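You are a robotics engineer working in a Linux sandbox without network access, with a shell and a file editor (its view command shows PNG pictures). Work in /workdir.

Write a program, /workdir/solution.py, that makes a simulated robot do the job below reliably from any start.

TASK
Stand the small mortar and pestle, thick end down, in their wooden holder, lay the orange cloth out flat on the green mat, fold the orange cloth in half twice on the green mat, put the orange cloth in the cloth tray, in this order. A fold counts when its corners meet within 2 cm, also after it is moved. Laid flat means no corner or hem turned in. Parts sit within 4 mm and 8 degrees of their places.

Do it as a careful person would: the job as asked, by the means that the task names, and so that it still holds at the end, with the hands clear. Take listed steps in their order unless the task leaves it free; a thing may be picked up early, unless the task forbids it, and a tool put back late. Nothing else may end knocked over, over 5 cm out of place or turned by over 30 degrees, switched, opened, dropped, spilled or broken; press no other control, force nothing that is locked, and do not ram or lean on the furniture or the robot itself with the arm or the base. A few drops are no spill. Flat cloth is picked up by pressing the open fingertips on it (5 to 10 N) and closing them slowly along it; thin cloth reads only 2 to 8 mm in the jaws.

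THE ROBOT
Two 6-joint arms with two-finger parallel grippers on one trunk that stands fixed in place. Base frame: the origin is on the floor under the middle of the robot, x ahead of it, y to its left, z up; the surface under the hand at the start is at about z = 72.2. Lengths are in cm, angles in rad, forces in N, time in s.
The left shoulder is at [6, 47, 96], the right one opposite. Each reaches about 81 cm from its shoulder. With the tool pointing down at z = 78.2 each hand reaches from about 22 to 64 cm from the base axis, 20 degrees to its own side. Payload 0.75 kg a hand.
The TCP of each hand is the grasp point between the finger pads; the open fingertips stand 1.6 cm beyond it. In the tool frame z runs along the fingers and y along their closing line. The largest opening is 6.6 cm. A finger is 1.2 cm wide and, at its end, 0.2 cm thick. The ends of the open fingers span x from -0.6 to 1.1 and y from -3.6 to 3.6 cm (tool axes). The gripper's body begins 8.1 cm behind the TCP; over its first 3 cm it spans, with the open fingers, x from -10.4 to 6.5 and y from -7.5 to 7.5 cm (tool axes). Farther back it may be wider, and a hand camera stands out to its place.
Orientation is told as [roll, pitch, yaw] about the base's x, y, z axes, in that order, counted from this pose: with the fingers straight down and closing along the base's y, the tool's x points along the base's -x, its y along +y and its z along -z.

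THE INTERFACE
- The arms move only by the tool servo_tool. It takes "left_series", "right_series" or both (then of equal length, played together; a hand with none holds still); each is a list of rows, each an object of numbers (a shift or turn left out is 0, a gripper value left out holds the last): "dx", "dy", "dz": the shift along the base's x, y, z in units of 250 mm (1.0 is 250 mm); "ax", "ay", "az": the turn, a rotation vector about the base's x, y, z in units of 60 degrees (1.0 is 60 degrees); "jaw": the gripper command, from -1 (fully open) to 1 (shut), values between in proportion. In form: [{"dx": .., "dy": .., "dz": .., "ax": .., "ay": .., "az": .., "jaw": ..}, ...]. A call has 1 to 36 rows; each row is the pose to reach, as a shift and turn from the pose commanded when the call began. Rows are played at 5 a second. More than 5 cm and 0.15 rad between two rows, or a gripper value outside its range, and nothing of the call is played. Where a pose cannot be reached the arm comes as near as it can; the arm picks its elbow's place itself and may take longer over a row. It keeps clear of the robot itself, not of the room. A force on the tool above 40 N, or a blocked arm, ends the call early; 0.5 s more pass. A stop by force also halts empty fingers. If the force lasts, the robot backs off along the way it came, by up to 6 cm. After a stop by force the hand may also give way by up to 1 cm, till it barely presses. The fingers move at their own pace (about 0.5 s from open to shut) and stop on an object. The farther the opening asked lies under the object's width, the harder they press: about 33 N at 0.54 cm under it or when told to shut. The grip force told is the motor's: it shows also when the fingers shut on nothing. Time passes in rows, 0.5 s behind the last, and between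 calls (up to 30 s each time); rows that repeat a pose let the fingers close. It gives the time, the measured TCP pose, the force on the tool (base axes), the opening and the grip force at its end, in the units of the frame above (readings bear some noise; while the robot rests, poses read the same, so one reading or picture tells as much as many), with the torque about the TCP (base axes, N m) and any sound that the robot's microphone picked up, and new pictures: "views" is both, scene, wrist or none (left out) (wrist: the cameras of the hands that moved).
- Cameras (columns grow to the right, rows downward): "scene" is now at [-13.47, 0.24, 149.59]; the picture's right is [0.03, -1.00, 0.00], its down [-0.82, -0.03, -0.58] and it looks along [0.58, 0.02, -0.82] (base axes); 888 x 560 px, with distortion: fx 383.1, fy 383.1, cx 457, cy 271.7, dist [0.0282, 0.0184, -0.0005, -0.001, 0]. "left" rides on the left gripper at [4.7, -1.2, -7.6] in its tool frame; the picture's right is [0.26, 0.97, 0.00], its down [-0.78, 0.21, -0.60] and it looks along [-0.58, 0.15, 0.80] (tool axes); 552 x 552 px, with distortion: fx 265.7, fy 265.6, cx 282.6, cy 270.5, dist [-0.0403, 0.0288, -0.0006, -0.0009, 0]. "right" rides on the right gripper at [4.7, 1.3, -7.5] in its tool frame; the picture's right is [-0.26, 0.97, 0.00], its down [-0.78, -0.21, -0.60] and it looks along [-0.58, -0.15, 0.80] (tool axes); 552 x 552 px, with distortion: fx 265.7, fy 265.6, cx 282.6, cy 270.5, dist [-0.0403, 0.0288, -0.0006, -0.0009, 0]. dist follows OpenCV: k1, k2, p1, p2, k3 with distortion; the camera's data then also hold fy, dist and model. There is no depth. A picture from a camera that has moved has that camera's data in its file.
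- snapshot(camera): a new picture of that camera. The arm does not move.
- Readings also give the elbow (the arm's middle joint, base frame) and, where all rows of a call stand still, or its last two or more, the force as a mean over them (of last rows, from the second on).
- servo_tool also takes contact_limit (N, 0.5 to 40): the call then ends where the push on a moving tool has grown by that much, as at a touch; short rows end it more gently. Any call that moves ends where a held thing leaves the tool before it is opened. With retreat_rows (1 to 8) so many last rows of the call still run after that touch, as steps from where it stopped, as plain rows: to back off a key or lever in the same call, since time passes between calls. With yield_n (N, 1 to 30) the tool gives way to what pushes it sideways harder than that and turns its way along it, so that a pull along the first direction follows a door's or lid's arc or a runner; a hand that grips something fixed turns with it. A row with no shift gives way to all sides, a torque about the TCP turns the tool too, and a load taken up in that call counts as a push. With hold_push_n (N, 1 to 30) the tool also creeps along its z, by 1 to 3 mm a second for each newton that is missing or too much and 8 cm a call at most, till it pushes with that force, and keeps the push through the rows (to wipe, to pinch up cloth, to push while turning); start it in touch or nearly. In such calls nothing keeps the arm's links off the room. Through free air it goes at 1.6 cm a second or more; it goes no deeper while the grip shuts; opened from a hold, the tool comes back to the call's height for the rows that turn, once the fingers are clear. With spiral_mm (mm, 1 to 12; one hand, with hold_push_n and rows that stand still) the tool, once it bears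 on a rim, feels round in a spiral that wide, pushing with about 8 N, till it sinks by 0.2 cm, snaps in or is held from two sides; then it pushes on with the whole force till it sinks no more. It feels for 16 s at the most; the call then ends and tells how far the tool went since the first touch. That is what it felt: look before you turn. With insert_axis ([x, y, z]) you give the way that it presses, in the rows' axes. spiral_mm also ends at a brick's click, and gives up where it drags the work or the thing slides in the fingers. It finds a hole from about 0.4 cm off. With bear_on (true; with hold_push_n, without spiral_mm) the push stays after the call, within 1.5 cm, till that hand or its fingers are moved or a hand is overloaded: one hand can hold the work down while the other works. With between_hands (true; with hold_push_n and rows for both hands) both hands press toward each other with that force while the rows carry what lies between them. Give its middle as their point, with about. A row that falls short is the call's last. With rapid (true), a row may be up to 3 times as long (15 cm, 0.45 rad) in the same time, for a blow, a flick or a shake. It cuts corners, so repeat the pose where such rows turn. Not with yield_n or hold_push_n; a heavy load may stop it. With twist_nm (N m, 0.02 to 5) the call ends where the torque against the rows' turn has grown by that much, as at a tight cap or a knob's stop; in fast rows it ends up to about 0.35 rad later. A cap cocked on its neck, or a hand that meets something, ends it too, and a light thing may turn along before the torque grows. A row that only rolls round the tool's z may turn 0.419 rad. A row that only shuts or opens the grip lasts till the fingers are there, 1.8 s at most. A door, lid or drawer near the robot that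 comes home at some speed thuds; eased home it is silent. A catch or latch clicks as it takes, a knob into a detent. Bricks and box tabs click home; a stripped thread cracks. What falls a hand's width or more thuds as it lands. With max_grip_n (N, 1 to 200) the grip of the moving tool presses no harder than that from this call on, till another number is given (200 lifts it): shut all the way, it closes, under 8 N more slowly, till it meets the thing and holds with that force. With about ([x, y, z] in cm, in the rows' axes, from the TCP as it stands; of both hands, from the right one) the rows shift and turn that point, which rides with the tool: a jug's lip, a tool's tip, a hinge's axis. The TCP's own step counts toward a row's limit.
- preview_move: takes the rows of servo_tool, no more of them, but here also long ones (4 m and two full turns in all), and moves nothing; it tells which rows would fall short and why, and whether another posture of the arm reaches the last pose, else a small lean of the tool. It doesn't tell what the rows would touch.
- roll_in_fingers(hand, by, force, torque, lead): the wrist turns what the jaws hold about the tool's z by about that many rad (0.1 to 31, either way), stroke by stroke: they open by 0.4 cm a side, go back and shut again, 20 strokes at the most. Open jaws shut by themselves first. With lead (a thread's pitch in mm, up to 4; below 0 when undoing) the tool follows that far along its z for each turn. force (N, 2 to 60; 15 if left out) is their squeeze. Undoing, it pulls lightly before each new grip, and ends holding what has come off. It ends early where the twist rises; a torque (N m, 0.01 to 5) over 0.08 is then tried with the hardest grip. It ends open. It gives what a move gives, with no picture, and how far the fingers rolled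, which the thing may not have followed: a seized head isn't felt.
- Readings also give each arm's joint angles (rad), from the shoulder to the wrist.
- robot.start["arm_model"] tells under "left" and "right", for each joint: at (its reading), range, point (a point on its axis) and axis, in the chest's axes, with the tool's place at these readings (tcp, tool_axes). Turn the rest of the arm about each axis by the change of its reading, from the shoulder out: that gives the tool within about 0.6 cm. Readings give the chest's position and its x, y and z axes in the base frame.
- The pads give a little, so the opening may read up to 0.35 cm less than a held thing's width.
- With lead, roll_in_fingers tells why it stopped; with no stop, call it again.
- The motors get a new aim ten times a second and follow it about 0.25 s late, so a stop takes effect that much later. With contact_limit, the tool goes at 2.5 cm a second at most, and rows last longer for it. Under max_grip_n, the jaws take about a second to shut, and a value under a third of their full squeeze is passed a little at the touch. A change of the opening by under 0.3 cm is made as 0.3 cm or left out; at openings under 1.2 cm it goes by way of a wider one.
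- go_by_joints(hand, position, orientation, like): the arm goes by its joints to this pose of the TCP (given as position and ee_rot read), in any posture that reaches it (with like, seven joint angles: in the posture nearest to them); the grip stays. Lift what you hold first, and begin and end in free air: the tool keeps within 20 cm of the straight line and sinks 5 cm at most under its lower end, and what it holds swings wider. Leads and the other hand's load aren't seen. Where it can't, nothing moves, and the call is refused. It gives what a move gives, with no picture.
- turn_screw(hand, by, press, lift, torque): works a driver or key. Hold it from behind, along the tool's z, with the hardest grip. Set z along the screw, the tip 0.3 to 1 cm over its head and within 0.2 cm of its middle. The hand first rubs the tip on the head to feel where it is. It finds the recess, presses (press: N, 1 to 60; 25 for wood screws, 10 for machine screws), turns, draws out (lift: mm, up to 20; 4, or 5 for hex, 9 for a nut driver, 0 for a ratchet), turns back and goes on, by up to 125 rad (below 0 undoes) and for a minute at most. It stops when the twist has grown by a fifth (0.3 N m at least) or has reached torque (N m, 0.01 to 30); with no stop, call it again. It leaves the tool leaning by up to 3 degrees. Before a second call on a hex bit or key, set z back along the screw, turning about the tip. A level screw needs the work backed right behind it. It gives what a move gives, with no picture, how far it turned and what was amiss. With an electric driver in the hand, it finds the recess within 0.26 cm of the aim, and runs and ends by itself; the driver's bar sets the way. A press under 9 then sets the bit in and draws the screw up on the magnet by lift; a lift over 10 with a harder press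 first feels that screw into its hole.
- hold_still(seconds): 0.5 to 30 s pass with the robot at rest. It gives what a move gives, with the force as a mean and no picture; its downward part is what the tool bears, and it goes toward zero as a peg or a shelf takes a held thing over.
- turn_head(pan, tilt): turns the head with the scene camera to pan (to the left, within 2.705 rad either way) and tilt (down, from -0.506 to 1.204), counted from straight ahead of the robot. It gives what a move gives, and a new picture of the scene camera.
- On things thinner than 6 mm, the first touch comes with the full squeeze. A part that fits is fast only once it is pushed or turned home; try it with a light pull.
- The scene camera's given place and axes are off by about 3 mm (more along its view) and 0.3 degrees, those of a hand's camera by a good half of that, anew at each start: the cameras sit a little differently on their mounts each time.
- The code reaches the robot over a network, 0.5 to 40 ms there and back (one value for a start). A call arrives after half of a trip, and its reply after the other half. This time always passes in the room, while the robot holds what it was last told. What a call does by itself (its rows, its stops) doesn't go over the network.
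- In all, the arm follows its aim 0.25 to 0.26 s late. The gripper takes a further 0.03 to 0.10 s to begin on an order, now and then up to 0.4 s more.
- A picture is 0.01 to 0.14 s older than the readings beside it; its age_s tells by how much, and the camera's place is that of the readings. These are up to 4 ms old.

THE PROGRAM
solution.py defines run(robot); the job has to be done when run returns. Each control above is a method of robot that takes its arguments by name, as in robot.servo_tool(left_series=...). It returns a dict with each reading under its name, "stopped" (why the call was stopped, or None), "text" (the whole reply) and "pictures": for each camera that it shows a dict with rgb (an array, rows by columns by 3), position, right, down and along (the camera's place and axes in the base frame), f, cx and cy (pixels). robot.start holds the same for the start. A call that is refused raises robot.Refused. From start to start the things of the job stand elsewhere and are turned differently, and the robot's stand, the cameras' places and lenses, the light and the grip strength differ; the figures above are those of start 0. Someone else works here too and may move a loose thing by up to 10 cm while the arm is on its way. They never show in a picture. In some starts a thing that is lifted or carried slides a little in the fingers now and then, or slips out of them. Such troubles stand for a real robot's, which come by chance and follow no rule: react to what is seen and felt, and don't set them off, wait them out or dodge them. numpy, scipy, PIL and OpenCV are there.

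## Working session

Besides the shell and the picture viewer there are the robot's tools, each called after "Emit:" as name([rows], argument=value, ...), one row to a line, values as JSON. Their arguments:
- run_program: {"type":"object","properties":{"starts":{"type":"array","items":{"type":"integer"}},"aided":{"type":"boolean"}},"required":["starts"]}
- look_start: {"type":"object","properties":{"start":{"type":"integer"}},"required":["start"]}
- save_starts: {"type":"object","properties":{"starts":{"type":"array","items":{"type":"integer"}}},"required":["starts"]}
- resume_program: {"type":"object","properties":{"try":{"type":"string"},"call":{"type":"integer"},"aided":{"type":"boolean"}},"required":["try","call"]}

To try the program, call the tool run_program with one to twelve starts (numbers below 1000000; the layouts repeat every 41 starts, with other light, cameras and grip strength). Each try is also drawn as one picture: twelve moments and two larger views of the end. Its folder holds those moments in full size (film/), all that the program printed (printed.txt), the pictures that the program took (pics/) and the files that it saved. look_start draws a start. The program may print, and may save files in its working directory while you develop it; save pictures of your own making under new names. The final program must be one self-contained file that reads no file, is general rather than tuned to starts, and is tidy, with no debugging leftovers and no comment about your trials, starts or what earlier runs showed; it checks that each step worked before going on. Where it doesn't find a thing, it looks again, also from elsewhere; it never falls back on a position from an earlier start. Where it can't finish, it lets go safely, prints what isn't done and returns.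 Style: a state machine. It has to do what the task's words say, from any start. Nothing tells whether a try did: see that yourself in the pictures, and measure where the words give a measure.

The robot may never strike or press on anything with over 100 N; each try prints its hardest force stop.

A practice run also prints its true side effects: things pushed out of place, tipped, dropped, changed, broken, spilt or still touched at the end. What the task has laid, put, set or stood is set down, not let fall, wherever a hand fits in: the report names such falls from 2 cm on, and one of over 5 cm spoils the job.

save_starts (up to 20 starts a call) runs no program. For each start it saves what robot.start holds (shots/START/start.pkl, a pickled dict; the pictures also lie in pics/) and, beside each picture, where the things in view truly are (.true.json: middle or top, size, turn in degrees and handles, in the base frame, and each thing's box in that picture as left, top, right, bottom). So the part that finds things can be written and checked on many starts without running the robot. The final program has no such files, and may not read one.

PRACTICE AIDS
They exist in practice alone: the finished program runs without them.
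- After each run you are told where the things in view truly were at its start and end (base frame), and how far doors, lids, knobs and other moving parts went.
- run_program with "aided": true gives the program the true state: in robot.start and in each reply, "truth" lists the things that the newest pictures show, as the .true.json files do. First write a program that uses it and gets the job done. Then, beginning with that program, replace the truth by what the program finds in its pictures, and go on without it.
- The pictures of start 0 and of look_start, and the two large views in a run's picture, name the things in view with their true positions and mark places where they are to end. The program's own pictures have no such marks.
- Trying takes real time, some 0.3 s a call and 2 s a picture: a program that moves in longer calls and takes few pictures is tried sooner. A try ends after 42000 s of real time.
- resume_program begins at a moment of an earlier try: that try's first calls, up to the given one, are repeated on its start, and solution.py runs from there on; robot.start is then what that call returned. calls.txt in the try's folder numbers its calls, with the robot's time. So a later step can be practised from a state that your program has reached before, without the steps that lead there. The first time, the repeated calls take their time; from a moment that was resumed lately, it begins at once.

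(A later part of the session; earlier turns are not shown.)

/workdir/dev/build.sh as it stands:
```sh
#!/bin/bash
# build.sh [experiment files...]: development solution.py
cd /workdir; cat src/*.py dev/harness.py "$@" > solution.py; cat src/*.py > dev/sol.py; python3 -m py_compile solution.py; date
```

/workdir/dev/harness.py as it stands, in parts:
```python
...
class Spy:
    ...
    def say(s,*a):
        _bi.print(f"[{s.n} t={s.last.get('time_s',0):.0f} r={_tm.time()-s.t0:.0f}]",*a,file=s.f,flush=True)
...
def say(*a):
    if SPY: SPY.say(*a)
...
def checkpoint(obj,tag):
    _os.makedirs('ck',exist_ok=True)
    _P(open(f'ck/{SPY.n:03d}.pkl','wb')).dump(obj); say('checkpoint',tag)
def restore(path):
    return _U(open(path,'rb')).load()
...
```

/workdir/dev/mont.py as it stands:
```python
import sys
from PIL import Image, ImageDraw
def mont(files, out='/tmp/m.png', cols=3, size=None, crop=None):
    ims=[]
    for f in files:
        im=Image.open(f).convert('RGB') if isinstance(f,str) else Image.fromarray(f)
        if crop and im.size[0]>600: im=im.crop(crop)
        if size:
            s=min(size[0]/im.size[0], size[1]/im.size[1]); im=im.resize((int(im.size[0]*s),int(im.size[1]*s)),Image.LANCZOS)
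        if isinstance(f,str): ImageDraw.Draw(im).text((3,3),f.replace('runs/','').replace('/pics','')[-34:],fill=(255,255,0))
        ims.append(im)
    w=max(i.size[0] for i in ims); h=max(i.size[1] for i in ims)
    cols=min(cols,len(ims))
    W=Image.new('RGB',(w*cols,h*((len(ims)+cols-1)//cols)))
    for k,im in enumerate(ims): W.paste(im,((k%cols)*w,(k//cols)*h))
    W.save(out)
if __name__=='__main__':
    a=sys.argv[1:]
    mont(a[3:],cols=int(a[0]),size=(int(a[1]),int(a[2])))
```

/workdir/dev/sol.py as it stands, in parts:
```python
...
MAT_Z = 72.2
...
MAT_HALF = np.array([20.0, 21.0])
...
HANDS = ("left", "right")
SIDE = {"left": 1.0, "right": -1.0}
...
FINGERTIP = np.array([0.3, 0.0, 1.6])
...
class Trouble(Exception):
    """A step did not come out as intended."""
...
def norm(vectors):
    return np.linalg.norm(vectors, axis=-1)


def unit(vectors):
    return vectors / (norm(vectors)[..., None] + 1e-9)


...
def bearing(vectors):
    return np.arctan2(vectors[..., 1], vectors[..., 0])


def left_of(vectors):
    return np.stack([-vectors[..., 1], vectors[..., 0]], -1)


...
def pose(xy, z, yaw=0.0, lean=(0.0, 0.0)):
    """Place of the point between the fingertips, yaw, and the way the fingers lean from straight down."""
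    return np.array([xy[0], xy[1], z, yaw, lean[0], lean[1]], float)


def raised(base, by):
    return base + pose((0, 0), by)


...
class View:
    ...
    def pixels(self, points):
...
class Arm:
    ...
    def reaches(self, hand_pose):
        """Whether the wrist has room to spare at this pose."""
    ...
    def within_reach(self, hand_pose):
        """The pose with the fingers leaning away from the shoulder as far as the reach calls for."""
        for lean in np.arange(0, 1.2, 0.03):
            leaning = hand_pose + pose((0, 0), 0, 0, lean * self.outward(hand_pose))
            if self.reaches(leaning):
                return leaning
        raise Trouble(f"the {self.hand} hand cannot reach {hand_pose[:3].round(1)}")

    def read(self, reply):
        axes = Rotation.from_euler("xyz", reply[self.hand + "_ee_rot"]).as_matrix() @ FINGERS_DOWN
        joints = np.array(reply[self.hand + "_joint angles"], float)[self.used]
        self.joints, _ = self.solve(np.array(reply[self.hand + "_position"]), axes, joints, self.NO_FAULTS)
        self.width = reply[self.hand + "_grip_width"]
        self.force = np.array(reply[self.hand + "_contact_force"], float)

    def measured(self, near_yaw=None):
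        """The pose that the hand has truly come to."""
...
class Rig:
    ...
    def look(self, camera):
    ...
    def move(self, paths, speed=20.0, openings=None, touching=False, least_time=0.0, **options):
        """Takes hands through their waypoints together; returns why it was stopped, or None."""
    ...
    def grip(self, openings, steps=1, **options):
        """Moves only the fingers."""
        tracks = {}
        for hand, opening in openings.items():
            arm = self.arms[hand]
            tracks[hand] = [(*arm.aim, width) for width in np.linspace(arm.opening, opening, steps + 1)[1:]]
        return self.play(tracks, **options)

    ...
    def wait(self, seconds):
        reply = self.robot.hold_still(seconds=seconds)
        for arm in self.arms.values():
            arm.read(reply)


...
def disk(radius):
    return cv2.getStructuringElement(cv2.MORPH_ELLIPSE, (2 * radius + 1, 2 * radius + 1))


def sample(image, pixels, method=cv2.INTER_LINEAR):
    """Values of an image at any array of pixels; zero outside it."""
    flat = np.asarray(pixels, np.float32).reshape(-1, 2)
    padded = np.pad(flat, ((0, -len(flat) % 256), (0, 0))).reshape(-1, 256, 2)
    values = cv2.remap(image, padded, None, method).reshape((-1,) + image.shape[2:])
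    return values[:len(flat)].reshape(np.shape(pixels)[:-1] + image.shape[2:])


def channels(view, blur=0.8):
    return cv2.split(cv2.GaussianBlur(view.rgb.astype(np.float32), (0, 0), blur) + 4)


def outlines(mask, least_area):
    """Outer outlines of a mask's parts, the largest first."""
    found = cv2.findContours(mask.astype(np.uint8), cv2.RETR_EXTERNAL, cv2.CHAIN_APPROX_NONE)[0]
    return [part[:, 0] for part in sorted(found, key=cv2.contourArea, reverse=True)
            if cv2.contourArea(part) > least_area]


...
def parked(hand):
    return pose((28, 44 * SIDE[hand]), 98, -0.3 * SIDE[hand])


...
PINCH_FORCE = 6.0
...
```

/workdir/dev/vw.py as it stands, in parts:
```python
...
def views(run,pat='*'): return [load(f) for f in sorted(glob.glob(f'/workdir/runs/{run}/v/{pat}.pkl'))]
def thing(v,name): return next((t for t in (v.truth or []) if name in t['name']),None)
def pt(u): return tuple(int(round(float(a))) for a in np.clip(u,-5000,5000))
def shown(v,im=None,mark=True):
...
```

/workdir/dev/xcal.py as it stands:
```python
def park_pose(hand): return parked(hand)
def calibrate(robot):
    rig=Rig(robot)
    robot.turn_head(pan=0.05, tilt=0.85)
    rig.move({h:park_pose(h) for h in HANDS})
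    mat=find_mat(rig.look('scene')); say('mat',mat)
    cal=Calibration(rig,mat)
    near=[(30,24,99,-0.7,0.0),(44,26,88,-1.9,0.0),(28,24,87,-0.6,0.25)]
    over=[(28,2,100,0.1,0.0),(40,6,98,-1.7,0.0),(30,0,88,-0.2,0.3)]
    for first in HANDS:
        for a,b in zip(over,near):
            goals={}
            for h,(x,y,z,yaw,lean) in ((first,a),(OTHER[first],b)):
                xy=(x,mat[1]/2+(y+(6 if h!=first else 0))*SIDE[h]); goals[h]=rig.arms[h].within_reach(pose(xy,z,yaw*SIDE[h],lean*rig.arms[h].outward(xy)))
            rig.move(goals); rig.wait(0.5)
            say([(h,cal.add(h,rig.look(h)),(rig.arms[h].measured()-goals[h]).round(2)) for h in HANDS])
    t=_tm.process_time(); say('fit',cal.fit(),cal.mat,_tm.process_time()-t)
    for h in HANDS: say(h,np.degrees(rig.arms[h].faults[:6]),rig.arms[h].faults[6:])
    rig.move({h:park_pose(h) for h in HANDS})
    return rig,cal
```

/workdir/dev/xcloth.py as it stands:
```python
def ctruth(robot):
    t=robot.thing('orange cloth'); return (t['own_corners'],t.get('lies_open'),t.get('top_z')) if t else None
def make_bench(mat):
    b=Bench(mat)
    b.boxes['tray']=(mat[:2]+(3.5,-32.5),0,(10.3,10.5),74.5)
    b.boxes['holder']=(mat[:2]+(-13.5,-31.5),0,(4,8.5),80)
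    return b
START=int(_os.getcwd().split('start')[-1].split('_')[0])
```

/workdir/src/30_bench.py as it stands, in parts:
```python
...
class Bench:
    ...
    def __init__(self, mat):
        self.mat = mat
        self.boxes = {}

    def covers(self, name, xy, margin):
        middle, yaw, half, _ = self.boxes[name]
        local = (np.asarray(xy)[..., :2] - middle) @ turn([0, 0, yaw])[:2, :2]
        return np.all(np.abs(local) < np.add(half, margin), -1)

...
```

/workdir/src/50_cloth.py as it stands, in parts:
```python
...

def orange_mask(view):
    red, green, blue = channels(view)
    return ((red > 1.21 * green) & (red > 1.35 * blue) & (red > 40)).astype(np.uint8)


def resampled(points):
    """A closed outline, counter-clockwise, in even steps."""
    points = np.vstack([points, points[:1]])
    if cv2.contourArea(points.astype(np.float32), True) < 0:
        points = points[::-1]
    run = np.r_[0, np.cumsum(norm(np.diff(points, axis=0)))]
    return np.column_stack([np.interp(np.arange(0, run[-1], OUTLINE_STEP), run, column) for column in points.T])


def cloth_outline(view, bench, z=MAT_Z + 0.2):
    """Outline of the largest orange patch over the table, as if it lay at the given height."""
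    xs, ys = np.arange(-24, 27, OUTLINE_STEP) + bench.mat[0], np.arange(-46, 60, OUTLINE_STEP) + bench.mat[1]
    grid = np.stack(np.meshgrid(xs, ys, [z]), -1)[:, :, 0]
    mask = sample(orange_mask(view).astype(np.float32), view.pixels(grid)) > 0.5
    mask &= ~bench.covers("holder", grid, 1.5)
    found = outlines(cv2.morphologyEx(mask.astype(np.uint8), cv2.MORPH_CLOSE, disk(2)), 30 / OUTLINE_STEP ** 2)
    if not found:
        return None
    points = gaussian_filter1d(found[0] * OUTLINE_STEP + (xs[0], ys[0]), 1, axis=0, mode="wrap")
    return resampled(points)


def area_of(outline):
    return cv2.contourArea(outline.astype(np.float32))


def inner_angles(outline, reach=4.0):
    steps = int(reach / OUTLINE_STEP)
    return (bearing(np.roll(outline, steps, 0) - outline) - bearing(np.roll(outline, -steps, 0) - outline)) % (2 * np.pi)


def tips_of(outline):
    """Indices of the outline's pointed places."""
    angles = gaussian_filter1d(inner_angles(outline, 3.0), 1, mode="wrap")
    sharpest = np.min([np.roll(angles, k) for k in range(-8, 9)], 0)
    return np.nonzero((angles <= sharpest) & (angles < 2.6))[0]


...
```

Emit:
resume_program(try="009_start16", call=64, aided=true)

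```text
start 16: the program ran to its end; ended at 153 s after 32 calls; force stops 0; side effects: none; picture: runs/010_start16/film.png
truly, at the start (base frame, cm): small cream mortar middle [24.8, 31.3, 73.7], turned -21.0 degrees; small cream pestle middle [26.2, 41.0, 75.5], turned 66.0 degrees; orange cloth middle [40.8, 33.9, 74.3], its own corners [[47.3, 31.9, 72.1], [40.1, 25.5, 72.1], [39.6, 29.5, 78.6], [41.8, 47.0, 72.2]], 22% lying open; green mat top [36.5, -2.0, 72.2], turned -90.0 degrees; cloth tray top [40.0, -34.5, 72.4], turned -90.0 degrees
truly, at the end (base frame, cm): small cream mortar middle [24.8, 31.3, 73.7], turned -21.0 degrees; small cream pestle middle [26.2, 41.0, 75.5], turned 66.0 degrees; orange cloth middle [46.2, 0.2, 72.4], its own corners [[27.7, -11.9, 73.0], [58.1, -18.0, 73.4], [61.8, 13.2, 73.7], [34.9, 17.7, 72.3]], 96% lying open; green mat top [36.5, -2.0, 72.2], turned -90.0 degrees; cloth tray top [40.0, -34.5, 72.4], turned -90.0 degrees; cloth tray middle [40.0, -34.5, 73.2], turned -90.0 degrees; wooden mortar holder middle [23.0, -33.5, 73.7], turned -90.0 degrees; leaflet middle [71.1, 1.0, 85.3], turned 90.0 degrees
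```

```bash
cd /workdir; dev/lg '010*' . 200; python3 dev/vw.py 4 370 '010_start16:*t'
```

```text
== 010_start16
[1 t=124 r=1] [[ 26.2 -17.7 73. ]
 [ 56.9 -16.5 73.8]
 [ 56. 14.6 73.8]
 [ 26. 12.8 72.3]]
[5 t=129 r=5] peek [[26.2, -17.7, 73.0], [56.9, -16.5, 73.8], [56.0, 14.6, 73.8], [26.0, 12.8, 72.3]], 0.99, 73.8
[9 t=135 r=20] [[58.44, 12.83, 72.73, -1.58, 0.02, -0.37], [ 59.27, -15.06, 72.65, 1.57, 0.02, 0.36]]
[14 t=138 r=25] peek [[27.7, -11.9, 73.0], [58.1, -18.0, 73.4], [61.8, 13.2, 73.7], [34.9, 17.7, 72.3]], 0.96, 73.7
[18 t=143 r=29] peek [[27.7, -11.9, 73.0], [58.1, -18.0, 73.4], [61.8, 13.2, 73.7], [34.9, 17.7, 72.3]], 0.96, 73.7
[29 t=151 r=38] [[27.7, -11.9, 73.0], [58.1, -18.0, 73.4], [61.8, 13.2, 73.7], [34.9, 17.7, 72.3]], 0.96, 73.7 [0.0, 0.0]
[32 t=153 r=40] [[27.7, -11.9, 73.0], [58.1, -18.0, 73.4], [61.8, 13.2, 73.7], [34.9, 17.7, 72.3]], 0.96, 73.7 [[34.24, 10.59, 82.39, -1.58, 0. , -0.16], [ 34.42, -15.68, 82.1 , 1.58, -0. , 0.15]]
[32 t=153 r=40] end
```

View /tmp/m.png

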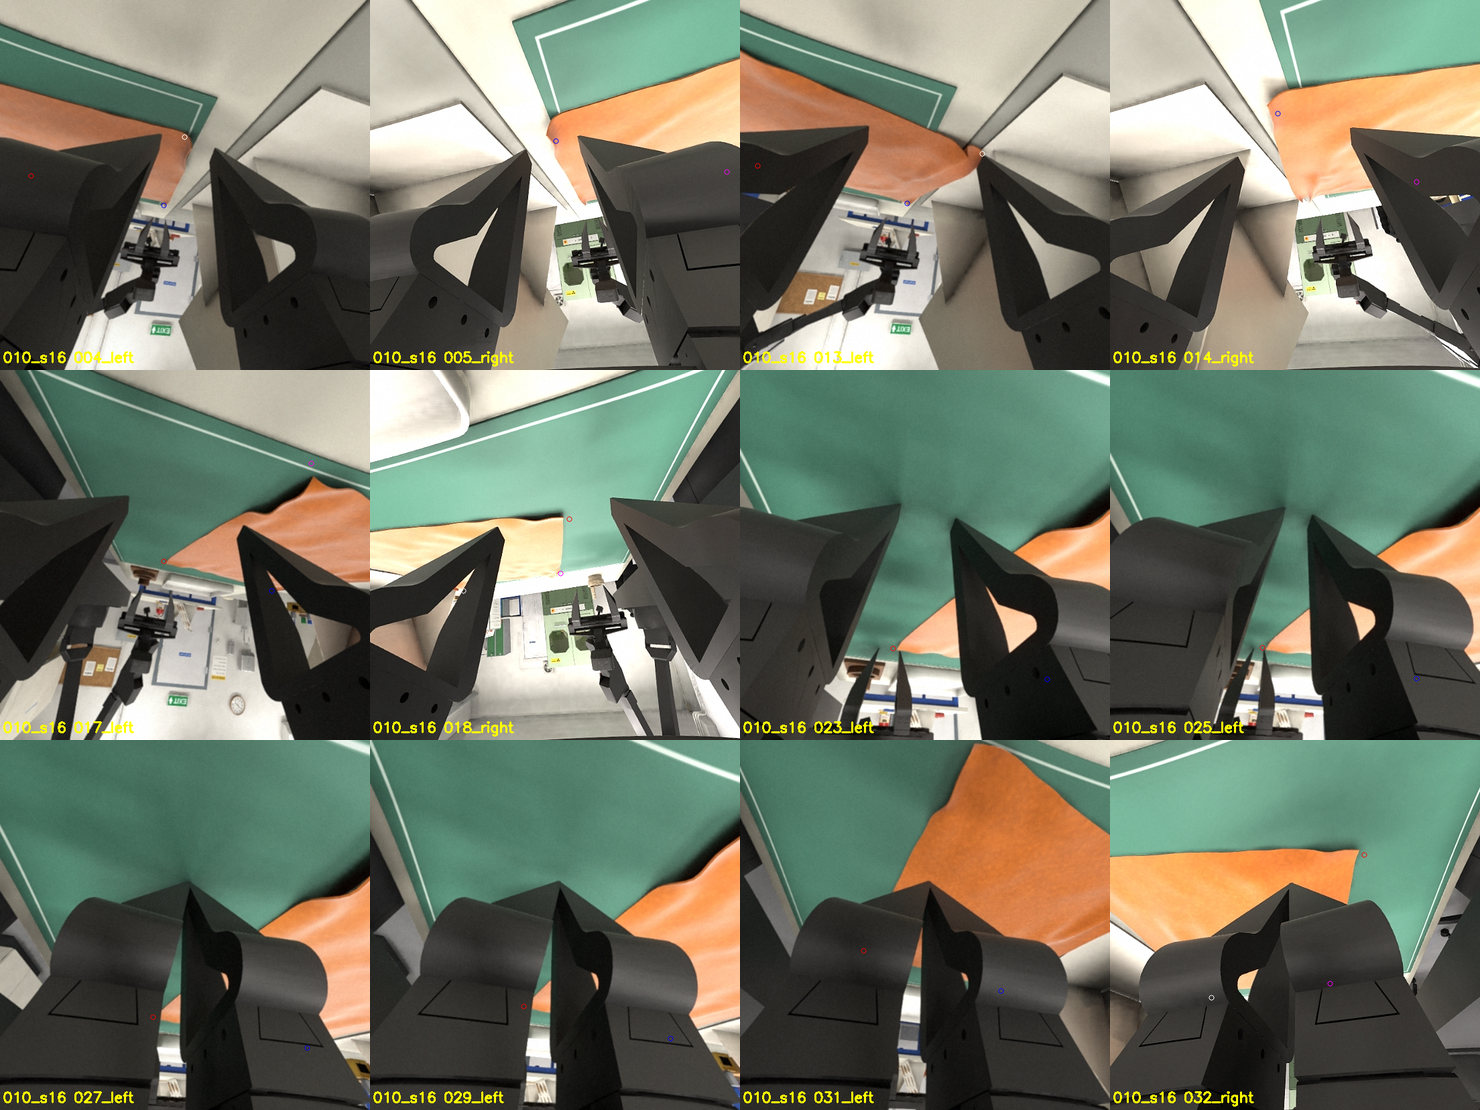

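```bash
cd /workdir && cat > dev/e8.py <<'E'
def main(robot):
    rig,bench,held=restore('/workdir/runs/009_start16/ck/064.pkl'); A=rig.arms
    rig.look('scene'); C=np.array(ctruth(robot)[0]); say(C)
    far={'right':C[1,:2],'left':C[2,:2]}; near={'right':C[0,:2],'left':C[3,:2]}
    def P(h,xy,z,lean=0.15): return A[h].within_reach(pose(xy,z,-SIDE[h]*1.57,(0,-SIDE[h]*lean)))
    def both(tag):
        for h in HANDS: rig.look(h)
        say(tag,ctruth(robot),[(a.measured()[:3],a.width) for a in A.values()])
    rig.move({h:P(h,far[h]+(0,SIDE[h]*2),74.5,0.5) for h in HANDS},openings=dict.fromkeys(HANDS,6.6)); both('far')
    goals={h:P(h,near[h]+(1.2,-SIDE[h]*2),72.3,0.15) for h in HANDS}
    rig.move({hand: [raised(A[hand].goal,4),raised(goal, 6), raised(goal, 1.5)] for hand, goal in goals.items()},openings=dict.fromkeys(goals, 4.6))
    rig.move({hand: raised(goal, 0.2) for hand, goal in goals.items()}, speed=5, touching=True)
    rig.grip(dict.fromkeys(goals, 4.6), steps=4, hold_push_n=PINCH_FORCE)
    for w in (3.0,1.5,0):
        rig.grip(dict.fromkeys(goals, w), steps=1, hold_push_n=PINCH_FORCE); both(w)
    rig.move({hand: goal+pose((1,0),2.5) for hand, goal in goals.items()}, speed=10); both('up')
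    rig.move({hand: goal+pose((8,0),10) for hand, goal in goals.items()}, speed=10); both('up10')
    rig.move({hand: [P(hand,goal[:2]+(x,0),z) for x,z in ((14,85),(20,82),(26,76),(27.5,73.5))] for hand, goal in goals.items()}, speed=10); both('over')
    rig.grip(dict.fromkeys(goals, 3)); both('open')
    rig.move({h:A[h].within_reach(raised(A[h].goal,3)) for h in HANDS},openings=dict.fromkeys(goals, 6.6)); both('off')
    rig.wait(3); both('later')
    rig.move({h:parked(h) for h in HANDS}); rig.look('scene')
E
cat > dev/tips.py <<'E'
# tips.py cols size half run:pat.. : crops round the fingertips, upright
from vw import *
cols,size,half=map(int,sys.argv[1:4]); ims=[]
for v in [v for a in sys.argv[4:] for v in views(*a.split(':'))]:
    if v.tool is None: ims.append(shown(v)); continue
    im=v.rgb.copy(); t=thing(v,'orange cloth')
    if t:
        for i,u in enumerate(v.pixels(t['own_corners'])): cv2.circle(im,pt(u),3,[(255,0,0),(0,0,255),(255,255,255),(255,0,255)][i],1)
    c=v.pixels(v.tool[0]+v.tool[1]@FINGERTIP)
    im=np.ascontiguousarray(cv2.getRectSubPix(im,(2*half,int(1.6*half)),tuple(map(float,c)))[::-1,::-1]); cv2.putText(im,v.name,(2,12),0,0.4,(255,255,0),1); ims.append(im)
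mont(ims,cols=cols,size=(size,int(size*0.8)))
E
dev/build.sh dev/xcal.py dev/xcloth.py dev/e8.py
```

```text
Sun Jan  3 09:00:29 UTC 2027
```

Emit:
resume_program(try="009_start16", call=64, aided=true)

```text
start 16: the program ran to its end; ended at 158 s after 36 calls; force stops 0; side effects: none; picture: runs/011_start16/film.png
truly, at the start (base frame, cm): small cream mortar middle [24.8, 31.3, 73.7], turned -21.0 degrees; small cream pestle middle [26.2, 41.0, 75.5], turned 66.0 degrees; orange cloth middle [40.8, 33.9, 74.3], its own corners [[47.3, 31.9, 72.1], [40.1, 25.5, 72.1], [39.6, 29.5, 78.6], [41.8, 47.0, 72.2]], 22% lying open; green mat top [36.5, -2.0, 72.2], turned -90.0 degrees; cloth tray top [40.0, -34.5, 72.4], turned -90.0 degrees
truly, at the end (base frame, cm): small cream mortar middle [24.8, 31.3, 73.7], turned -21.0 degrees; small cream pestle middle [26.2, 41.0, 75.5], turned 66.0 degrees; orange cloth middle [49.3, -1.0, 72.6], its own corners [[52.9, -16.6, 72.9], [55.9, -16.4, 72.3], [54.5, 15.2, 73.2], [50.6, 12.9, 72.6]], 44% lying open; green mat top [36.5, -2.0, 72.2], turned -90.0 degrees; cloth tray top [40.0, -34.5, 72.4], turned -90.0 degrees; wooden mortar holder middle [23.0, -33.5, 73.7], turned -90.0 degrees; cloth tray middle [40.0, -34.5, 73.2], turned -90.0 degrees
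```

```bash
cd /workdir; dev/lg '011*' . 220; rm /tmp/m.png; python3 dev/tips.py 5 300 130 '011_start16:*left' '011_start16:*right'
```

```text
== 011_start16
[1 t=124 r=1] [[ 26.2 -17.7 73. ]
 [ 56.9 -16.5 73.8]
 [ 56. 14.6 73.8]
 [ 26. 12.8 72.3]]
[4 t=128 r=5] far [[26.2, -17.7, 73.0], [56.9, -16.5, 73.8], [56.0, 14.6, 73.8], [26.0, 12.8, 72.3]], 0.99, 73.8 [[56.01, 17.09, 74.28], 6.34, [ 56.71, -18.93, 74.1 ], 6.6]
[10 t=134 r=16] 3.0 [[26.0, -17.4, 72.5], [56.8, -16.6, 73.8], [55.9, 14.8, 73.8], [25.8, 12.3, 72.5]], 0.99, 73.8 [[27.55, 10.46, 72.49], 3.07, [ 27.83, -15.19, 72.45], 2.96]
[13 t=136 r=23] 1.5 [[25.6, -17.3, 72.3], [56.1, -16.5, 73.8], [55.1, 14.9, 73.7], [26.2, 11.9, 72.5]], 0.98, 74.0 [[27.61, 10.4 , 72.5 ], 1.48, [ 28.07, -14.99, 72.47], 1.3]
[16 t=142 r=39] 0 [[26.1, -17.5, 73.4], [55.6, -16.1, 73.8], [53.9, 15.4, 73.6], [26.8, 11.4, 73.0]], 0.93, 74.3 [[27.58, 10.27, 72.52], 0.21, [ 28.11, -14.99, 72.48], 0.65]
[19 t=143 r=44] up [[26.5, -17.2, 74.5], [54.8, -16.3, 73.8], [54.1, 15.2, 73.5], [27.3, 11.9, 74.8]], 0.89, 76.1 [[28.02, 10.71, 74.25], 0.21, [ 28.4 , -15.37, 74.22], 0.23]
[22 t=145 r=52] up10 [[33.8, -17.4, 82.3], [54.9, -16.3, 73.8], [54.1, 15.2, 73.5], [34.4, 11.9, 82.7]], 0.68, 84.0 [[35.1 , 10.64, 82.24], 0.21, [ 35.51, -15.43, 82.3 ], 0.23]
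[25 t=149 r=66] over [[53.5, -17.0, 73.6], [55.9, -16.3, 72.3], [54.8, 15.3, 72.3], [53.9, 12.2, 74.1]], 0.44, 75.5 [[54.73, 10.66, 73.84], 0.21, [ 55.04, -15.26, 73.74], 0.23]
[28 t=150 r=70] open [[53.0, -16.5, 72.9], [55.9, -16.4, 72.3], [54.6, 15.3, 73.0], [52.7, 11.6, 75.6]], 0.44, 75.8 [[54.97, 10.84, 73.73], 3.02, [ 55.21, -15.5 , 73.66], 3.04]
[31 t=151 r=74] off [[52.9, -16.6, 72.9], [55.9, -16.4, 72.3], [54.5, 15.2, 73.2], [50.6, 12.9, 72.6]], 0.44, 74.2 [[54.93, 10.94, 76.22], 6.6, [ 55.06, -15.87, 76.12], 6.58]
[34 t=154 r=77] later [[52.9, -16.6, 72.9], [55.9, -16.4, 72.3], [54.5, 15.2, 73.2], [50.6, 12.9, 72.6]], 0.44, 74.2 [[54.95, 10.96, 76.22], 6.6, [ 55.05, -15.89, 76.13], 6.58]
[36 t=158 r=80] end
```

View /tmp/m.png

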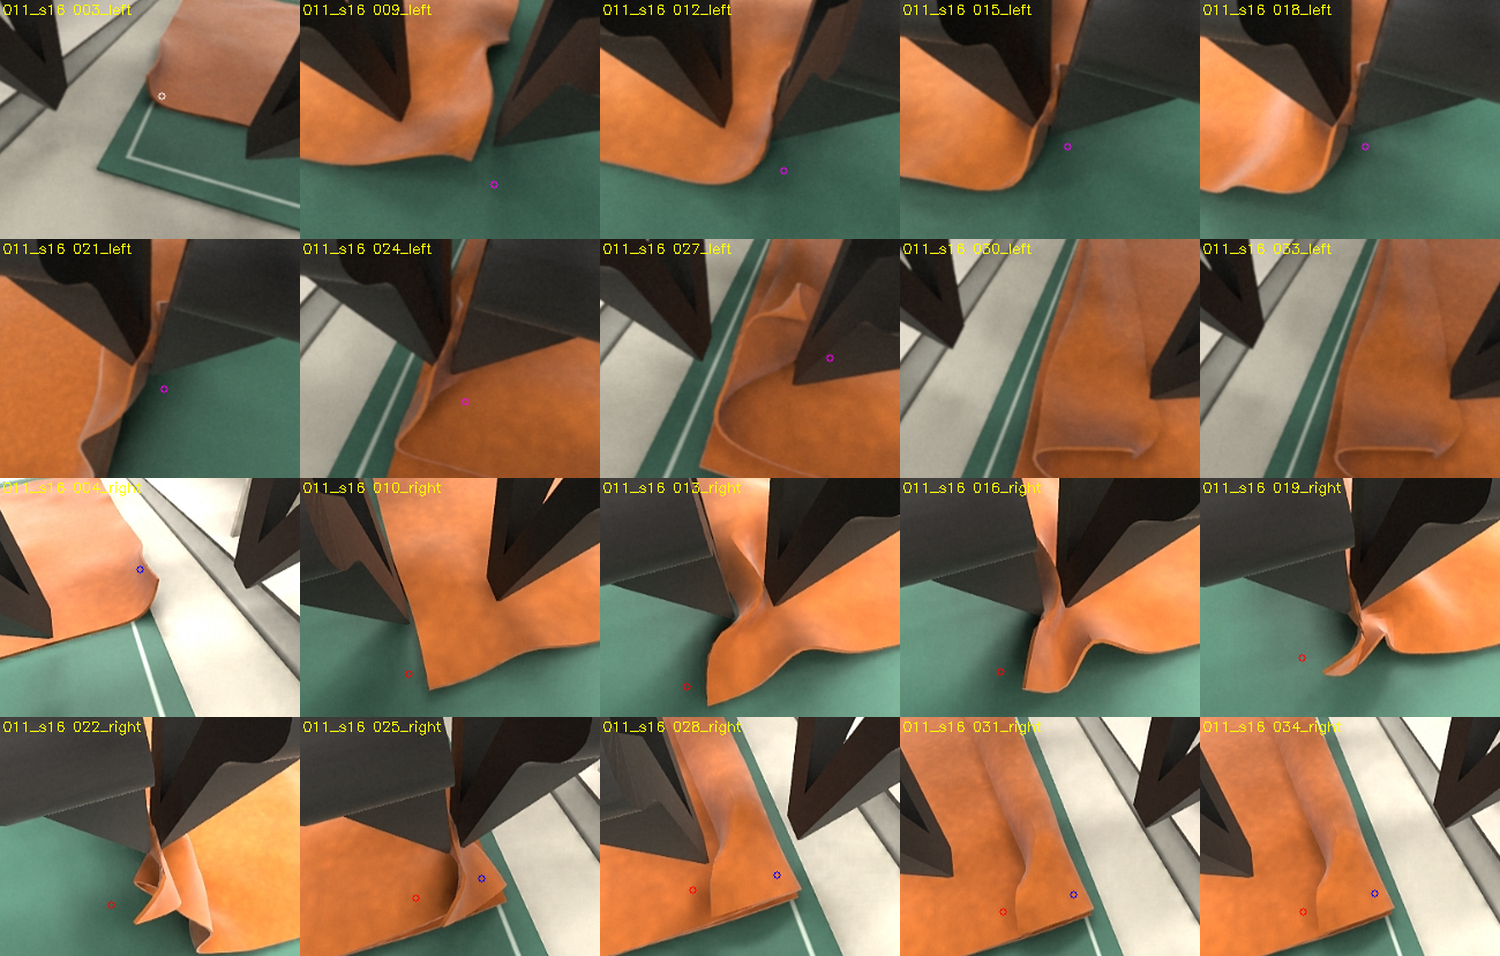

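```bash
cd /workdir
python3 - <<'E'
s=open('src/50_cloth.py').read()
old=s[s.index("def orange_mask"):s.index("def resampled")]
s=s.replace(old,'''def warmth(view):
    """How orange each pixel is: below zero on the mat, about zero on grey, and nothing where it is dark."""
    red, green, blue = channels(view)
    return np.where(red > 60, np.log(red * red / (green * blue)), -1).astype(np.float32)


''')
old=s[s.index("def cloth_outline"):s.index("def area_of")]
s=s.replace(old,'''def cloth_outline(view, bench, around=None, z=MAT_Z + 0.2):
    """Outline of the largest orange patch on the table, or round one place, as if it lay at the given height."""
    middle, half, step = (bench.mat[:2] + (1, 7), (26, 53), 0.2) if around is None else (around, (8, 8), 0.1)
    xs, ys = (np.arange(-half[i], half[i], step) + middle[i] for i in (0, 1))
    grid = np.stack(np.meshgrid(xs, ys, [z]), -1)[:, :, 0]
    mask = sample(warmth(view), view.pixels(grid)) > np.where(bench.covers("mat", grid, -1.5), 0.15, 0.52)
    mask &= ~bench.covers("holder", grid, 1.5)
    found = outlines(cv2.morphologyEx(mask.astype(np.uint8), cv2.MORPH_CLOSE, disk(2)), 10 / step ** 2)
    if not found:
        return None
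    return resampled(gaussian_filter1d(found[0] * step + (xs[0], ys[0]), 1, axis=0, mode="wrap"))


''')
open('src/50_cloth.py','w').write(s)
s=open('src/30_bench.py').read()
s=s.replace("self.boxes = {}",'self.boxes = {"mat": (mat[:2], mat[2], MAT_HALF, 0.0)}')
open('src/30_bench.py','w').write(s)
E
cat > dev/e8.py <<'E'
def tip_near(view,bench,xy):
    o=cloth_outline(view,bench,xy); t=tips_of(o); i=t[np.argmin(norm(o[t]-xy)+inner_angles(o)[t])]
    a,b=unit(o[(i+16)%len(o)]-o[i]),unit(o[i-16]-o[i])
    return o[i],unit(a+b)
def main(robot):
    rig,bench,held=restore('/workdir/runs/009_start16/ck/064.pkl'); A=rig.arms; bench=make_bench(bench.mat)
    rig.look('scene'); C=np.array(ctruth(robot)[0]); say(C)
    near={'right':C[0,:2],'left':C[3,:2]}
    def P(h,xy,z,lx=0): return A[h].within_reach(pose(xy,z,-SIDE[h]*1.57,(lx,-SIDE[h]*0.05)))
    def both(tag):
        for h in HANDS: rig.look(h)
        say(tag,ctruth(robot),[(a.measured()[:3],a.width) for a in A.values()])
    u=np.array([-1.,0])
    for bite,lx in ((1.0,0.05),(1.4,0.05),(1.8,0.05),(1.4,0.0)):
        rig.move({h:P(h,near[h],80) for h in HANDS},openings=dict.fromkeys(HANDS,6.6))
        for h in HANDS: near[h],b=tip_near(rig.look(h),bench,near[h]); say(h,near[h],b)
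        w=bite+1.4
        inner={h:near[h]-u*bite+(0,-SIDE[h]*1.4) for h in HANDS}
        rig.move({h:P(h,inner[h]+u*w/2,73.6,lx) for h in HANDS},openings=dict.fromkeys(HANDS,w))
        rig.move({h:P(h,inner[h]+u*w/2,72.4,lx) for h in HANDS},speed=5,touching=True)
        rig.grip(dict.fromkeys(HANDS, w), steps=3, hold_push_n=5); both('down')
        rig.grip(dict.fromkeys(HANDS, 0), steps=2, hold_push_n=5)
        rig.move({h:P(h,inner[h]+u*(w/2-0.5),76) for h in HANDS},speed=10); both('up')
        rig.move({h:P(h,inner[h]+u*w/2,73.2,-0.2) for h in HANDS},speed=10)
        rig.move({h:P(h,inner[h]+u*(w/2+0.5),73.2,-0.2) for h in HANDS},openings=dict.fromkeys(HANDS,1.5))
        rig.move({h:P(h,inner[h]+u*(w/2+3.3),73.1,-0.4) for h in HANDS},speed=6); both('toppled')
        rig.move({h:[raised(A[h].goal,3),P(h,(45,near[h][1]-SIDE[h]*2),76),P(h,(45,near[h][1]-SIDE[h]*2),72.3)] for h in HANDS},touching=True)
        rig.move({h:A[h].goal+pose((w/2+0.5,0),0) for h in HANDS},speed=5,touching=True)
        rig.move({h:raised(A[h].goal,4) for h in HANDS})
    rig.move({h:parked(h) for h in HANDS}); rig.look('scene')
E
dev/build.sh dev/xcal.py dev/xcloth.py dev/e8.py
```

```text
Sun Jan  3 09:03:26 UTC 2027
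```

Emit:
resume_program(try="009_start16", call=64, aided=true)

```text
start 16: the program ran to its end; ended at 219 s after 83 calls; force stops 0; side effects: none; picture: runs/012_start16/film.png
truly, at the start (base frame, cm): small cream mortar middle [24.8, 31.3, 73.7], turned -21.0 degrees; small cream pestle middle [26.2, 41.0, 75.5], turned 66.0 degrees; orange cloth middle [40.8, 33.9, 74.3], its own corners [[47.3, 31.9, 72.1], [40.1, 25.5, 72.1], [39.6, 29.5, 78.6], [41.8, 47.0, 72.2]], 22% lying open; green mat top [36.5, -2.0, 72.2], turned -90.0 degrees; cloth tray top [40.0, -34.5, 72.4], turned -90.0 degrees
truly, at the end (base frame, cm): small cream mortar middle [24.8, 31.3, 73.7], turned -21.0 degrees; small cream pestle middle [26.2, 41.0, 75.5], turned 66.0 degrees; orange cloth middle [43.2, 0.4, 72.4], its own corners [[29.7, -17.3, 72.4], [60.3, -12.9, 73.4], [55.7, 18.0, 73.6], [25.9, 13.6, 72.5]], 98% lying open; green mat top [36.5, -2.0, 72.2], turned -90.0 degrees; cloth tray top [40.0, -34.5, 72.4], turned -90.0 degrees; wooden mortar holder middle [23.0, -33.5, 73.7], turned -90.0 degrees; cloth tray middle [40.0, -34.5, 73.2], turned -90.0 degrees
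```

```bash
cd /workdir; dev/lg '012*' . 200; rm /tmp/m.png; python3 dev/tips.py 8 200 100 '012_start16:*left' '012_start16:*right'
```

```text
== 012_start16
[1 t=124 r=1] [[ 26.2 -17.7 73. ]
 [ 56.9 -16.5 73.8]
 [ 56. 14.6 73.8]
 [ 26. 12.8 72.3]]
[3 t=127 r=4] left [26.73 12.19] [ 0.81 -0.59]
[4 t=127 r=5] right [ 26.72 -18.03] [0.68 0.73]
[9 t=131 r=13] down [[26.2, -17.7, 72.2], [56.9, -16.5, 73.8], [56.0, 14.6, 73.8], [25.7, 13.4, 72.3]], 1.0, 73.8 [[26.68, 10.55, 72.39], 2.47, [ 26.62, -16.43, 72.33], 2.42]
[11 t=139 r=36] STOPPED stopped in row 4 right hand: the held thing left the tool; the commanded pose is now the measured one
[13 t=139 r=38] up [[25.3, -17.1, 72.8], [56.3, -16.0, 73.8], [54.8, 15.4, 73.5], [26.0, 13.1, 75.0]], 0.99, 76.1 [[26.87, 10.65, 75.14], 0.18, [ 26.87, -16.42, 75.26], 0.0]
[18 t=142 r=48] toppled [[25.4, -17.1, 72.8], [56.3, -16.0, 73.8], [54.8, 15.4, 73.5], [24.4, 13.8, 72.3]], 1.0, 73.8 [[23.12, 10.8 , 73. ], 1.48, [ 23.11, -16.55, 73.08], 1.51]
[23 t=150 r=62] left [26.23 12.89] [ 0.79 -0.61]
[24 t=150 r=62] right [ 27.56 -18. ] [0.66 0.75]
[29 t=153 r=70] down [[27.0, -17.6, 72.3], [57.6, -15.5, 73.8], [55.6, 15.6, 73.6], [25.3, 13.6, 72.3]], 0.98, 73.8 [[26.26, 11.5 , 72.37], 2.83, [ 27.63, -16.38, 72.35], 2.81]
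[33 t=165 r=115] up [[27.6, -17.6, 75.6], [56.8, -15.2, 73.8], [54.7, 16.3, 73.5], [25.9, 13.0, 75.6]], 0.97, 76.6 [[26.66, 11.48, 75.7 ], 0.21, [ 28.01, -16.46, 75.64], 0.21]
[38 t=170 r=127] toppled [[25.8, -17.4, 72.9], [56.7, -15.2, 73.8], [54.5, 16.2, 73.5], [24.4, 13.2, 72.3]], 1.0, 73.8 [[22.96, 11.31, 73.14], 1.51, [ 24.24, -16.59, 72.92], 1.51]
[43 t=177 r=142] left [26.2 12.77] [ 0.79 -0.61]
[44 t=177 r=143] right [ 28.26 -17.96] [0.64 0.77]
[49 t=180 r=150] down [[27.7, -17.6, 72.4], [58.3, -14.9, 73.5], [55.8, 16.2, 73.6], [25.6, 13.5, 72.3]], 0.99, 73.6 [[26.5 , 11.3 , 72.38], 3.2, [ 28.45, -16.34, 72.35], 3.25]
[53 t=184 r=162] up [[28.4, -17.5, 76.1], [57.5, -14.9, 73.7], [54.8, 16.5, 73.5], [26.2, 12.7, 75.7]], 0.95, 77.1 [[27.02, 11.23, 75.62], 0.18, [ 28.76, -16.35, 75.54], 0.21]
[58 t=188 r=174] toppled [[26.7, -17.5, 72.7], [57.5, -14.9, 73.7], [54.8, 16.5, 73.5], [24.1, 13.3, 72.3]], 1.0, 73.7 [[23. , 11.26, 73.03], 1.48, [ 25.28, -16.41, 73.12], 1.51]
[63 t=195 r=189] left [26.48 12.67] [ 0.8 -0.6]
[64 t=195 r=190] right [ 29.09 -18.32] [0.63 0.78]
[69 t=199 r=198] down [[28.9, -17.7, 72.3], [59.3, -14.3, 73.4], [55.8, 16.6, 73.6], [25.6, 13.3, 72.3]], 0.99, 73.6 [[26.63, 10.98, 72.42], 2.73, [ 29.34, -16.64, 72.38], 2.76]
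[71 t=207 r=226] STOPPED stopped in row 4 right hand: the held thing left the tool; the commanded pose is now the measured one
[73 t=207 r=228] up [[27.8, -17.0, 72.5], [58.9, -13.5, 73.4], [54.7, 17.8, 73.5], [26.1, 13.3, 76.2]], 0.99, 76.2 [[26.88, 11.18, 75.38], 0.18, [ 29.57, -16.84, 75.25], 0.0]
[78 t=211 r=240] toppled [[27.8, -17.1, 72.4], [58.9, -13.5, 73.4], [54.7, 17.8, 73.5], [24.3, 13.7, 72.5]], 0.99, 73.6 [[23.05, 11.21, 72.96], 1.48, [ 25.76, -16.8 , 73. ], 1.51]
[83 t=219 r=253] end
```

View /tmp/m.png

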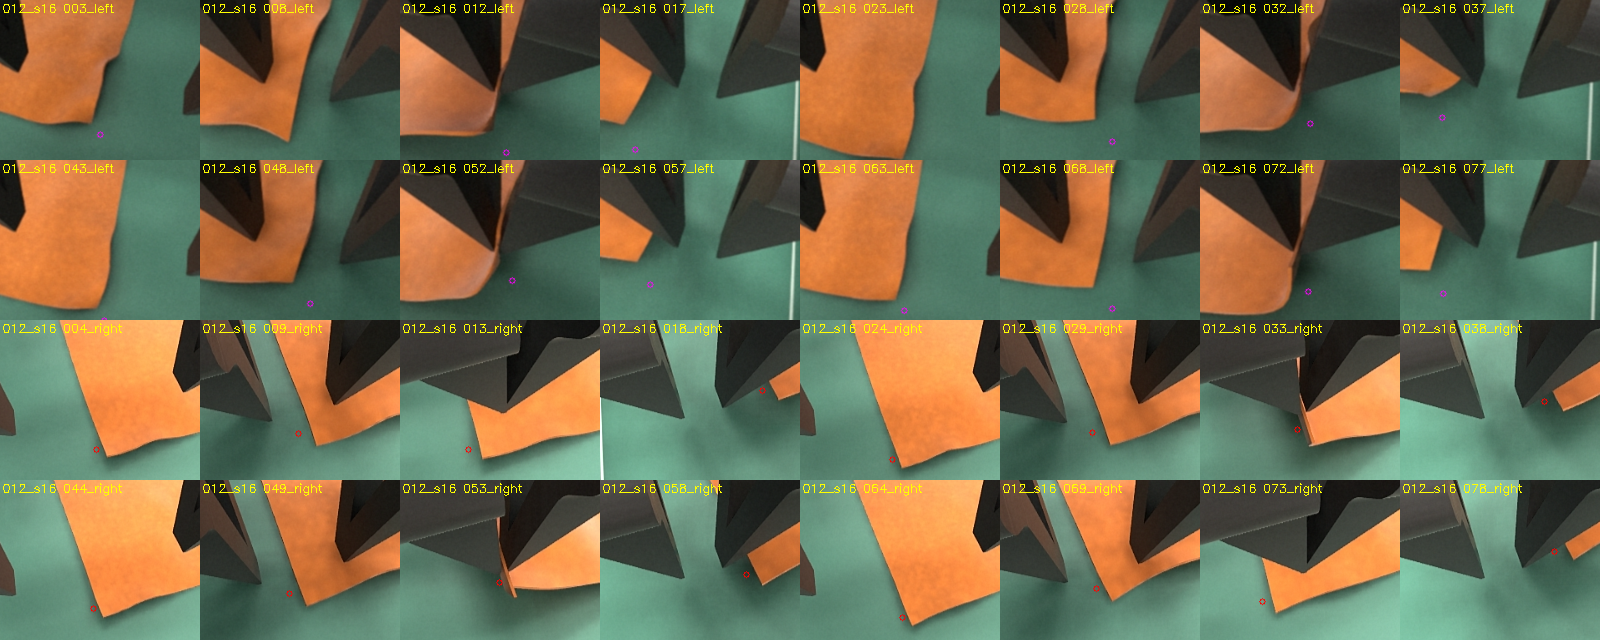

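```bash
cd /workdir && sed -n 26,33p runs/012_start16/trace.txt | cut -c1-200
cat > dev/e9.py <<'E'
def tip_near(view,bench,xy,z=72.4):
    o=cloth_outline(view,bench,xy,z); t=tips_of(o); i=t[np.argmin(norm(o[t]-xy)+inner_angles(o)[t])]
    return o[i]
def quad(o):
    t=tips_of(o); c=o.mean(0)
    return np.array([o[np.argmax(o@d)] for d in ((-1,-1),(1,-1),(1,1),(-1,1))])
def edge_pose(arm,xy,z,out,facing,tilt,least=0.05):
    way=left_of(out)*np.sign(left_of(out)@facing)
    for lean in np.arange(least,0.9,0.03):
        p=pose(xy,z,bearing(way),lean*way+tilt*out)
        if arm.reaches(raised(p,-0.5)): return p
    raise Trouble('reach')
def edge_pinch(rig,goals,w):
    rig.move({h:[rig.arms[h].within_reach(raised(g,5)),raised(g,1.5)] for h,g in goals.items()},openings=dict.fromkeys(goals,w))
    rig.move(goals,speed=5,touching=True)
    rig.grip(dict.fromkeys(goals, w), steps=3, hold_push_n=5)
    if rig.grip(dict.fromkeys(goals, 0), steps=2, hold_push_n=5): rig.grip(dict.fromkeys(goals,0))
def topple(rig,outs,by=2.8,w=1.5):
    A=rig.arms
    rig.move({h:A[h].within_reach(A[h].goal+pose(u*0.5,0)) for h,u in outs.items()},openings=dict.fromkeys(outs,w))
    rig.move({h:A[h].within_reach(A[h].goal+pose(u*by,0,0,0.1*u)) for h,u in outs.items()},speed=6)
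    rig.move({h:[A[h].within_reach(raised(A[h].goal,8)),parked(h)] for h in outs},openings=dict.fromkeys(outs,6.6))
def fold1(robot,rig,bench):
    A=rig.arms
    Q=quad(cloth_outline(rig.look('scene'),bench)); say('LOOK',Q.ravel(),ctruth(robot))
    far={'right':Q[1],'left':Q[2]}; near={'right':Q[0],'left':Q[3]}
    u=unit(Q[1]+Q[2]-Q[0]-Q[3]); face={h:-SIDE[h]*left_of(u) for h in HANDS}
    rig.move({h:edge_pose(A[h],far[h]-u-face[h]*2,79,u,face[h],0.1) for h in HANDS},openings=dict.fromkeys(HANDS,6.6))
    for h in HANDS: far[h]=tip_near(rig.look(h),bench,far[h])
    b=1.7; w=3.0
    goals={h:edge_pose(A[h],far[h]+u*(w/2-b)+1.4*face[h],72.4,u,face[h],-0.1) for h in HANDS}; say(goals)
    edge_pinch(rig,goals,w)
    rig.move({h:[A[h].within_reach(pose(g[:2]-u*d,72.4+z,g[3],g[4:]*k)) for d,z,k in ((1.5,2.5,1),(8,10,0.7),(14,13,0.3),(21,9.5,0))] for h,g in goals.items()},speed=12)
    for h in HANDS: near[h]=tip_near(rig.look(h),bench,near[h]+u)
    say('mid',near,ctruth(robot),[a.width for a in A.values()])
    rig.move({h:[pose(near[h]+1.4*face[h]+u*(b+d),72.4+z,g[3],0.2*-u) for d,z in ((2,4),(-0.3,1.1))] for h,g in goals.items()},speed=10)
    for h in HANDS: rig.look(h)
    say('down',ctruth(robot))
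    topple(rig,dict.fromkeys(HANDS,-u))
def fold2(robot,rig,bench):
    A=rig.arms; h='left'
    Q=quad(cloth_outline(rig.look('scene'),bench)); say('LOOK',Q.ravel(),ctruth(robot)); checkpoint((rig,bench,[]),'f1')
    u=unit(Q[2]+Q[3]-Q[0]-Q[1]); face=-left_of(u); mid=(Q[2]+Q[3])/2
    rig.move({h:pose(mid,84,bearing(face),-0.2*face)}); v=rig.look(h)
    c=tip_near(v,bench,Q[3]); mid=c+face*7
    b=1.9; w=3.4
    g=edge_pose(A[h],mid+u*(w/2-b),72.5,u,face,-0.14); edge_pinch(rig,{h:g},w)
    rig.move({h:[A[h].within_reach(pose(g[:2]-u*d,72.4+z,g[3],g[4:]*k)) for d,z,k in ((1.5,2.5,1),(8,10,0.7),(14,13,0.3),(21,9.5,0))]},speed=12)
    c=tip_near(rig.look(h),bench,Q[0]+u); rig.look('scene')
    say('mid',c,ctruth(robot),A[h].width)
    rig.move({h:[A[h].within_reach(pose(c+7*face+u*(b+d),72.6+z,g[3],0.2*-u)) for d,z in ((2,4),(-0.3,1.4))]},speed=10)
    rig.look(h); say('down',ctruth(robot),A[h].goal)
    topple(rig,{h:-u},w=1.8)
def carry(robot,rig,bench):
    A=rig.arms; h='right'
    Q=quad(cloth_outline(rig.look('scene'),bench)); say('LOOK',Q.ravel(),ctruth(robot)); checkpoint((rig,bench,[]),'f2')
    u=-unit(Q[2]+Q[3]-Q[0]-Q[1]); face=left_of(u); mid=(Q[0]+Q[1])/2
    rig.move({h:pose(mid,84,bearing(face),-0.2*face)}); v=rig.look(h)
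    c=tip_near(v,bench,Q[0]); mid=c+face*6.5
    b=2.4; w=4.0
    g=edge_pose(A[h],mid+u*(w/2-b),72.7,u,face,-0.22); edge_pinch(rig,{h:g},w)
    T=bench.boxes['tray'][0]; end=T+(-1,-6.3)
    rig.move({h:[pose(g[:2]-u,76,g[3],(0,0.4)),pose((T[0]-1,T[1]+14),82,0,(0,0.5)),pose((T[0]-1,T[1]+5),82,0,(0,0.5))]},speed=10)
    rig.look(h); rig.look('scene'); say('mid',ctruth(robot),A[h].width)
    rig.move({h:[pose(end+(0,3),78,0,(0,0.5)),pose(end,74.0,0,(0,0.4))]},speed=10)
    rig.look(h); say('down',ctruth(robot))
    rig.move({h:pose(end+(0,-0.5),74.1,0,(0,0.3))},openings={h:2.0})
    rig.move({h:[pose(end+(0,-2),74.5,0,(0,0.1)),pose(end+(0,-3),76,0),pose(end+(0,-3),82,0)]},speed=6)
    rig.move({h:pose(T,86,0,(-0.3,0))},openings={h:6.6}); rig.look(h)
    rig.move({h:parked(h)}); rig.look('scene'); say('LOOK',ctruth(robot))
def main(robot):
    rig,bench,held=restore('/workdir/runs/009_start16/ck/064.pkl'); bench=make_bench(bench.mat)
    fold1(robot,rig,bench); fold2(robot,rig,bench); carry(robot,rig,bench)
E
dev/build.sh dev/xcal.py dev/xcloth.py dev/e9.py
```

```text
26 servo_tool 152.3 | l [26.24, 12.62, 73.69] F[-1.7, 2.5, 4.0] w2.81 | r [27.17, -15.77, 74.34] F[-2.3, -2.2, 4.2] w2.81 
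27 servo_tool 153.4 | l [26.25, 12.62, 73.67] F[-4.5, 10.0, 10.3] w2.83 | r [27.14, -15.81, 74.05] F[-4.8, -8.1, 15.7] w2.81 
28 snapshot None left
29 snapshot None right
30 servo_tool 164.0 | l [26.54, 12.23, 73.72] F[-2.0, 5.0, 9.8] w0.21 | r [27.08, -15.47, 74.09] F[-2.7, -2.7, 10.7] w0.62 
31 servo_tool 165.3 | l [26.71, 12.65, 76.98] F[-0.7, 0.0, -5.9] w0.21 | r [27.52, -15.76, 77.39] F[-0.3, -0.9, -7.9] w0.21 
32 snapshot None left
33 snapshot None right
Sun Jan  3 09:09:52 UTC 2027
```

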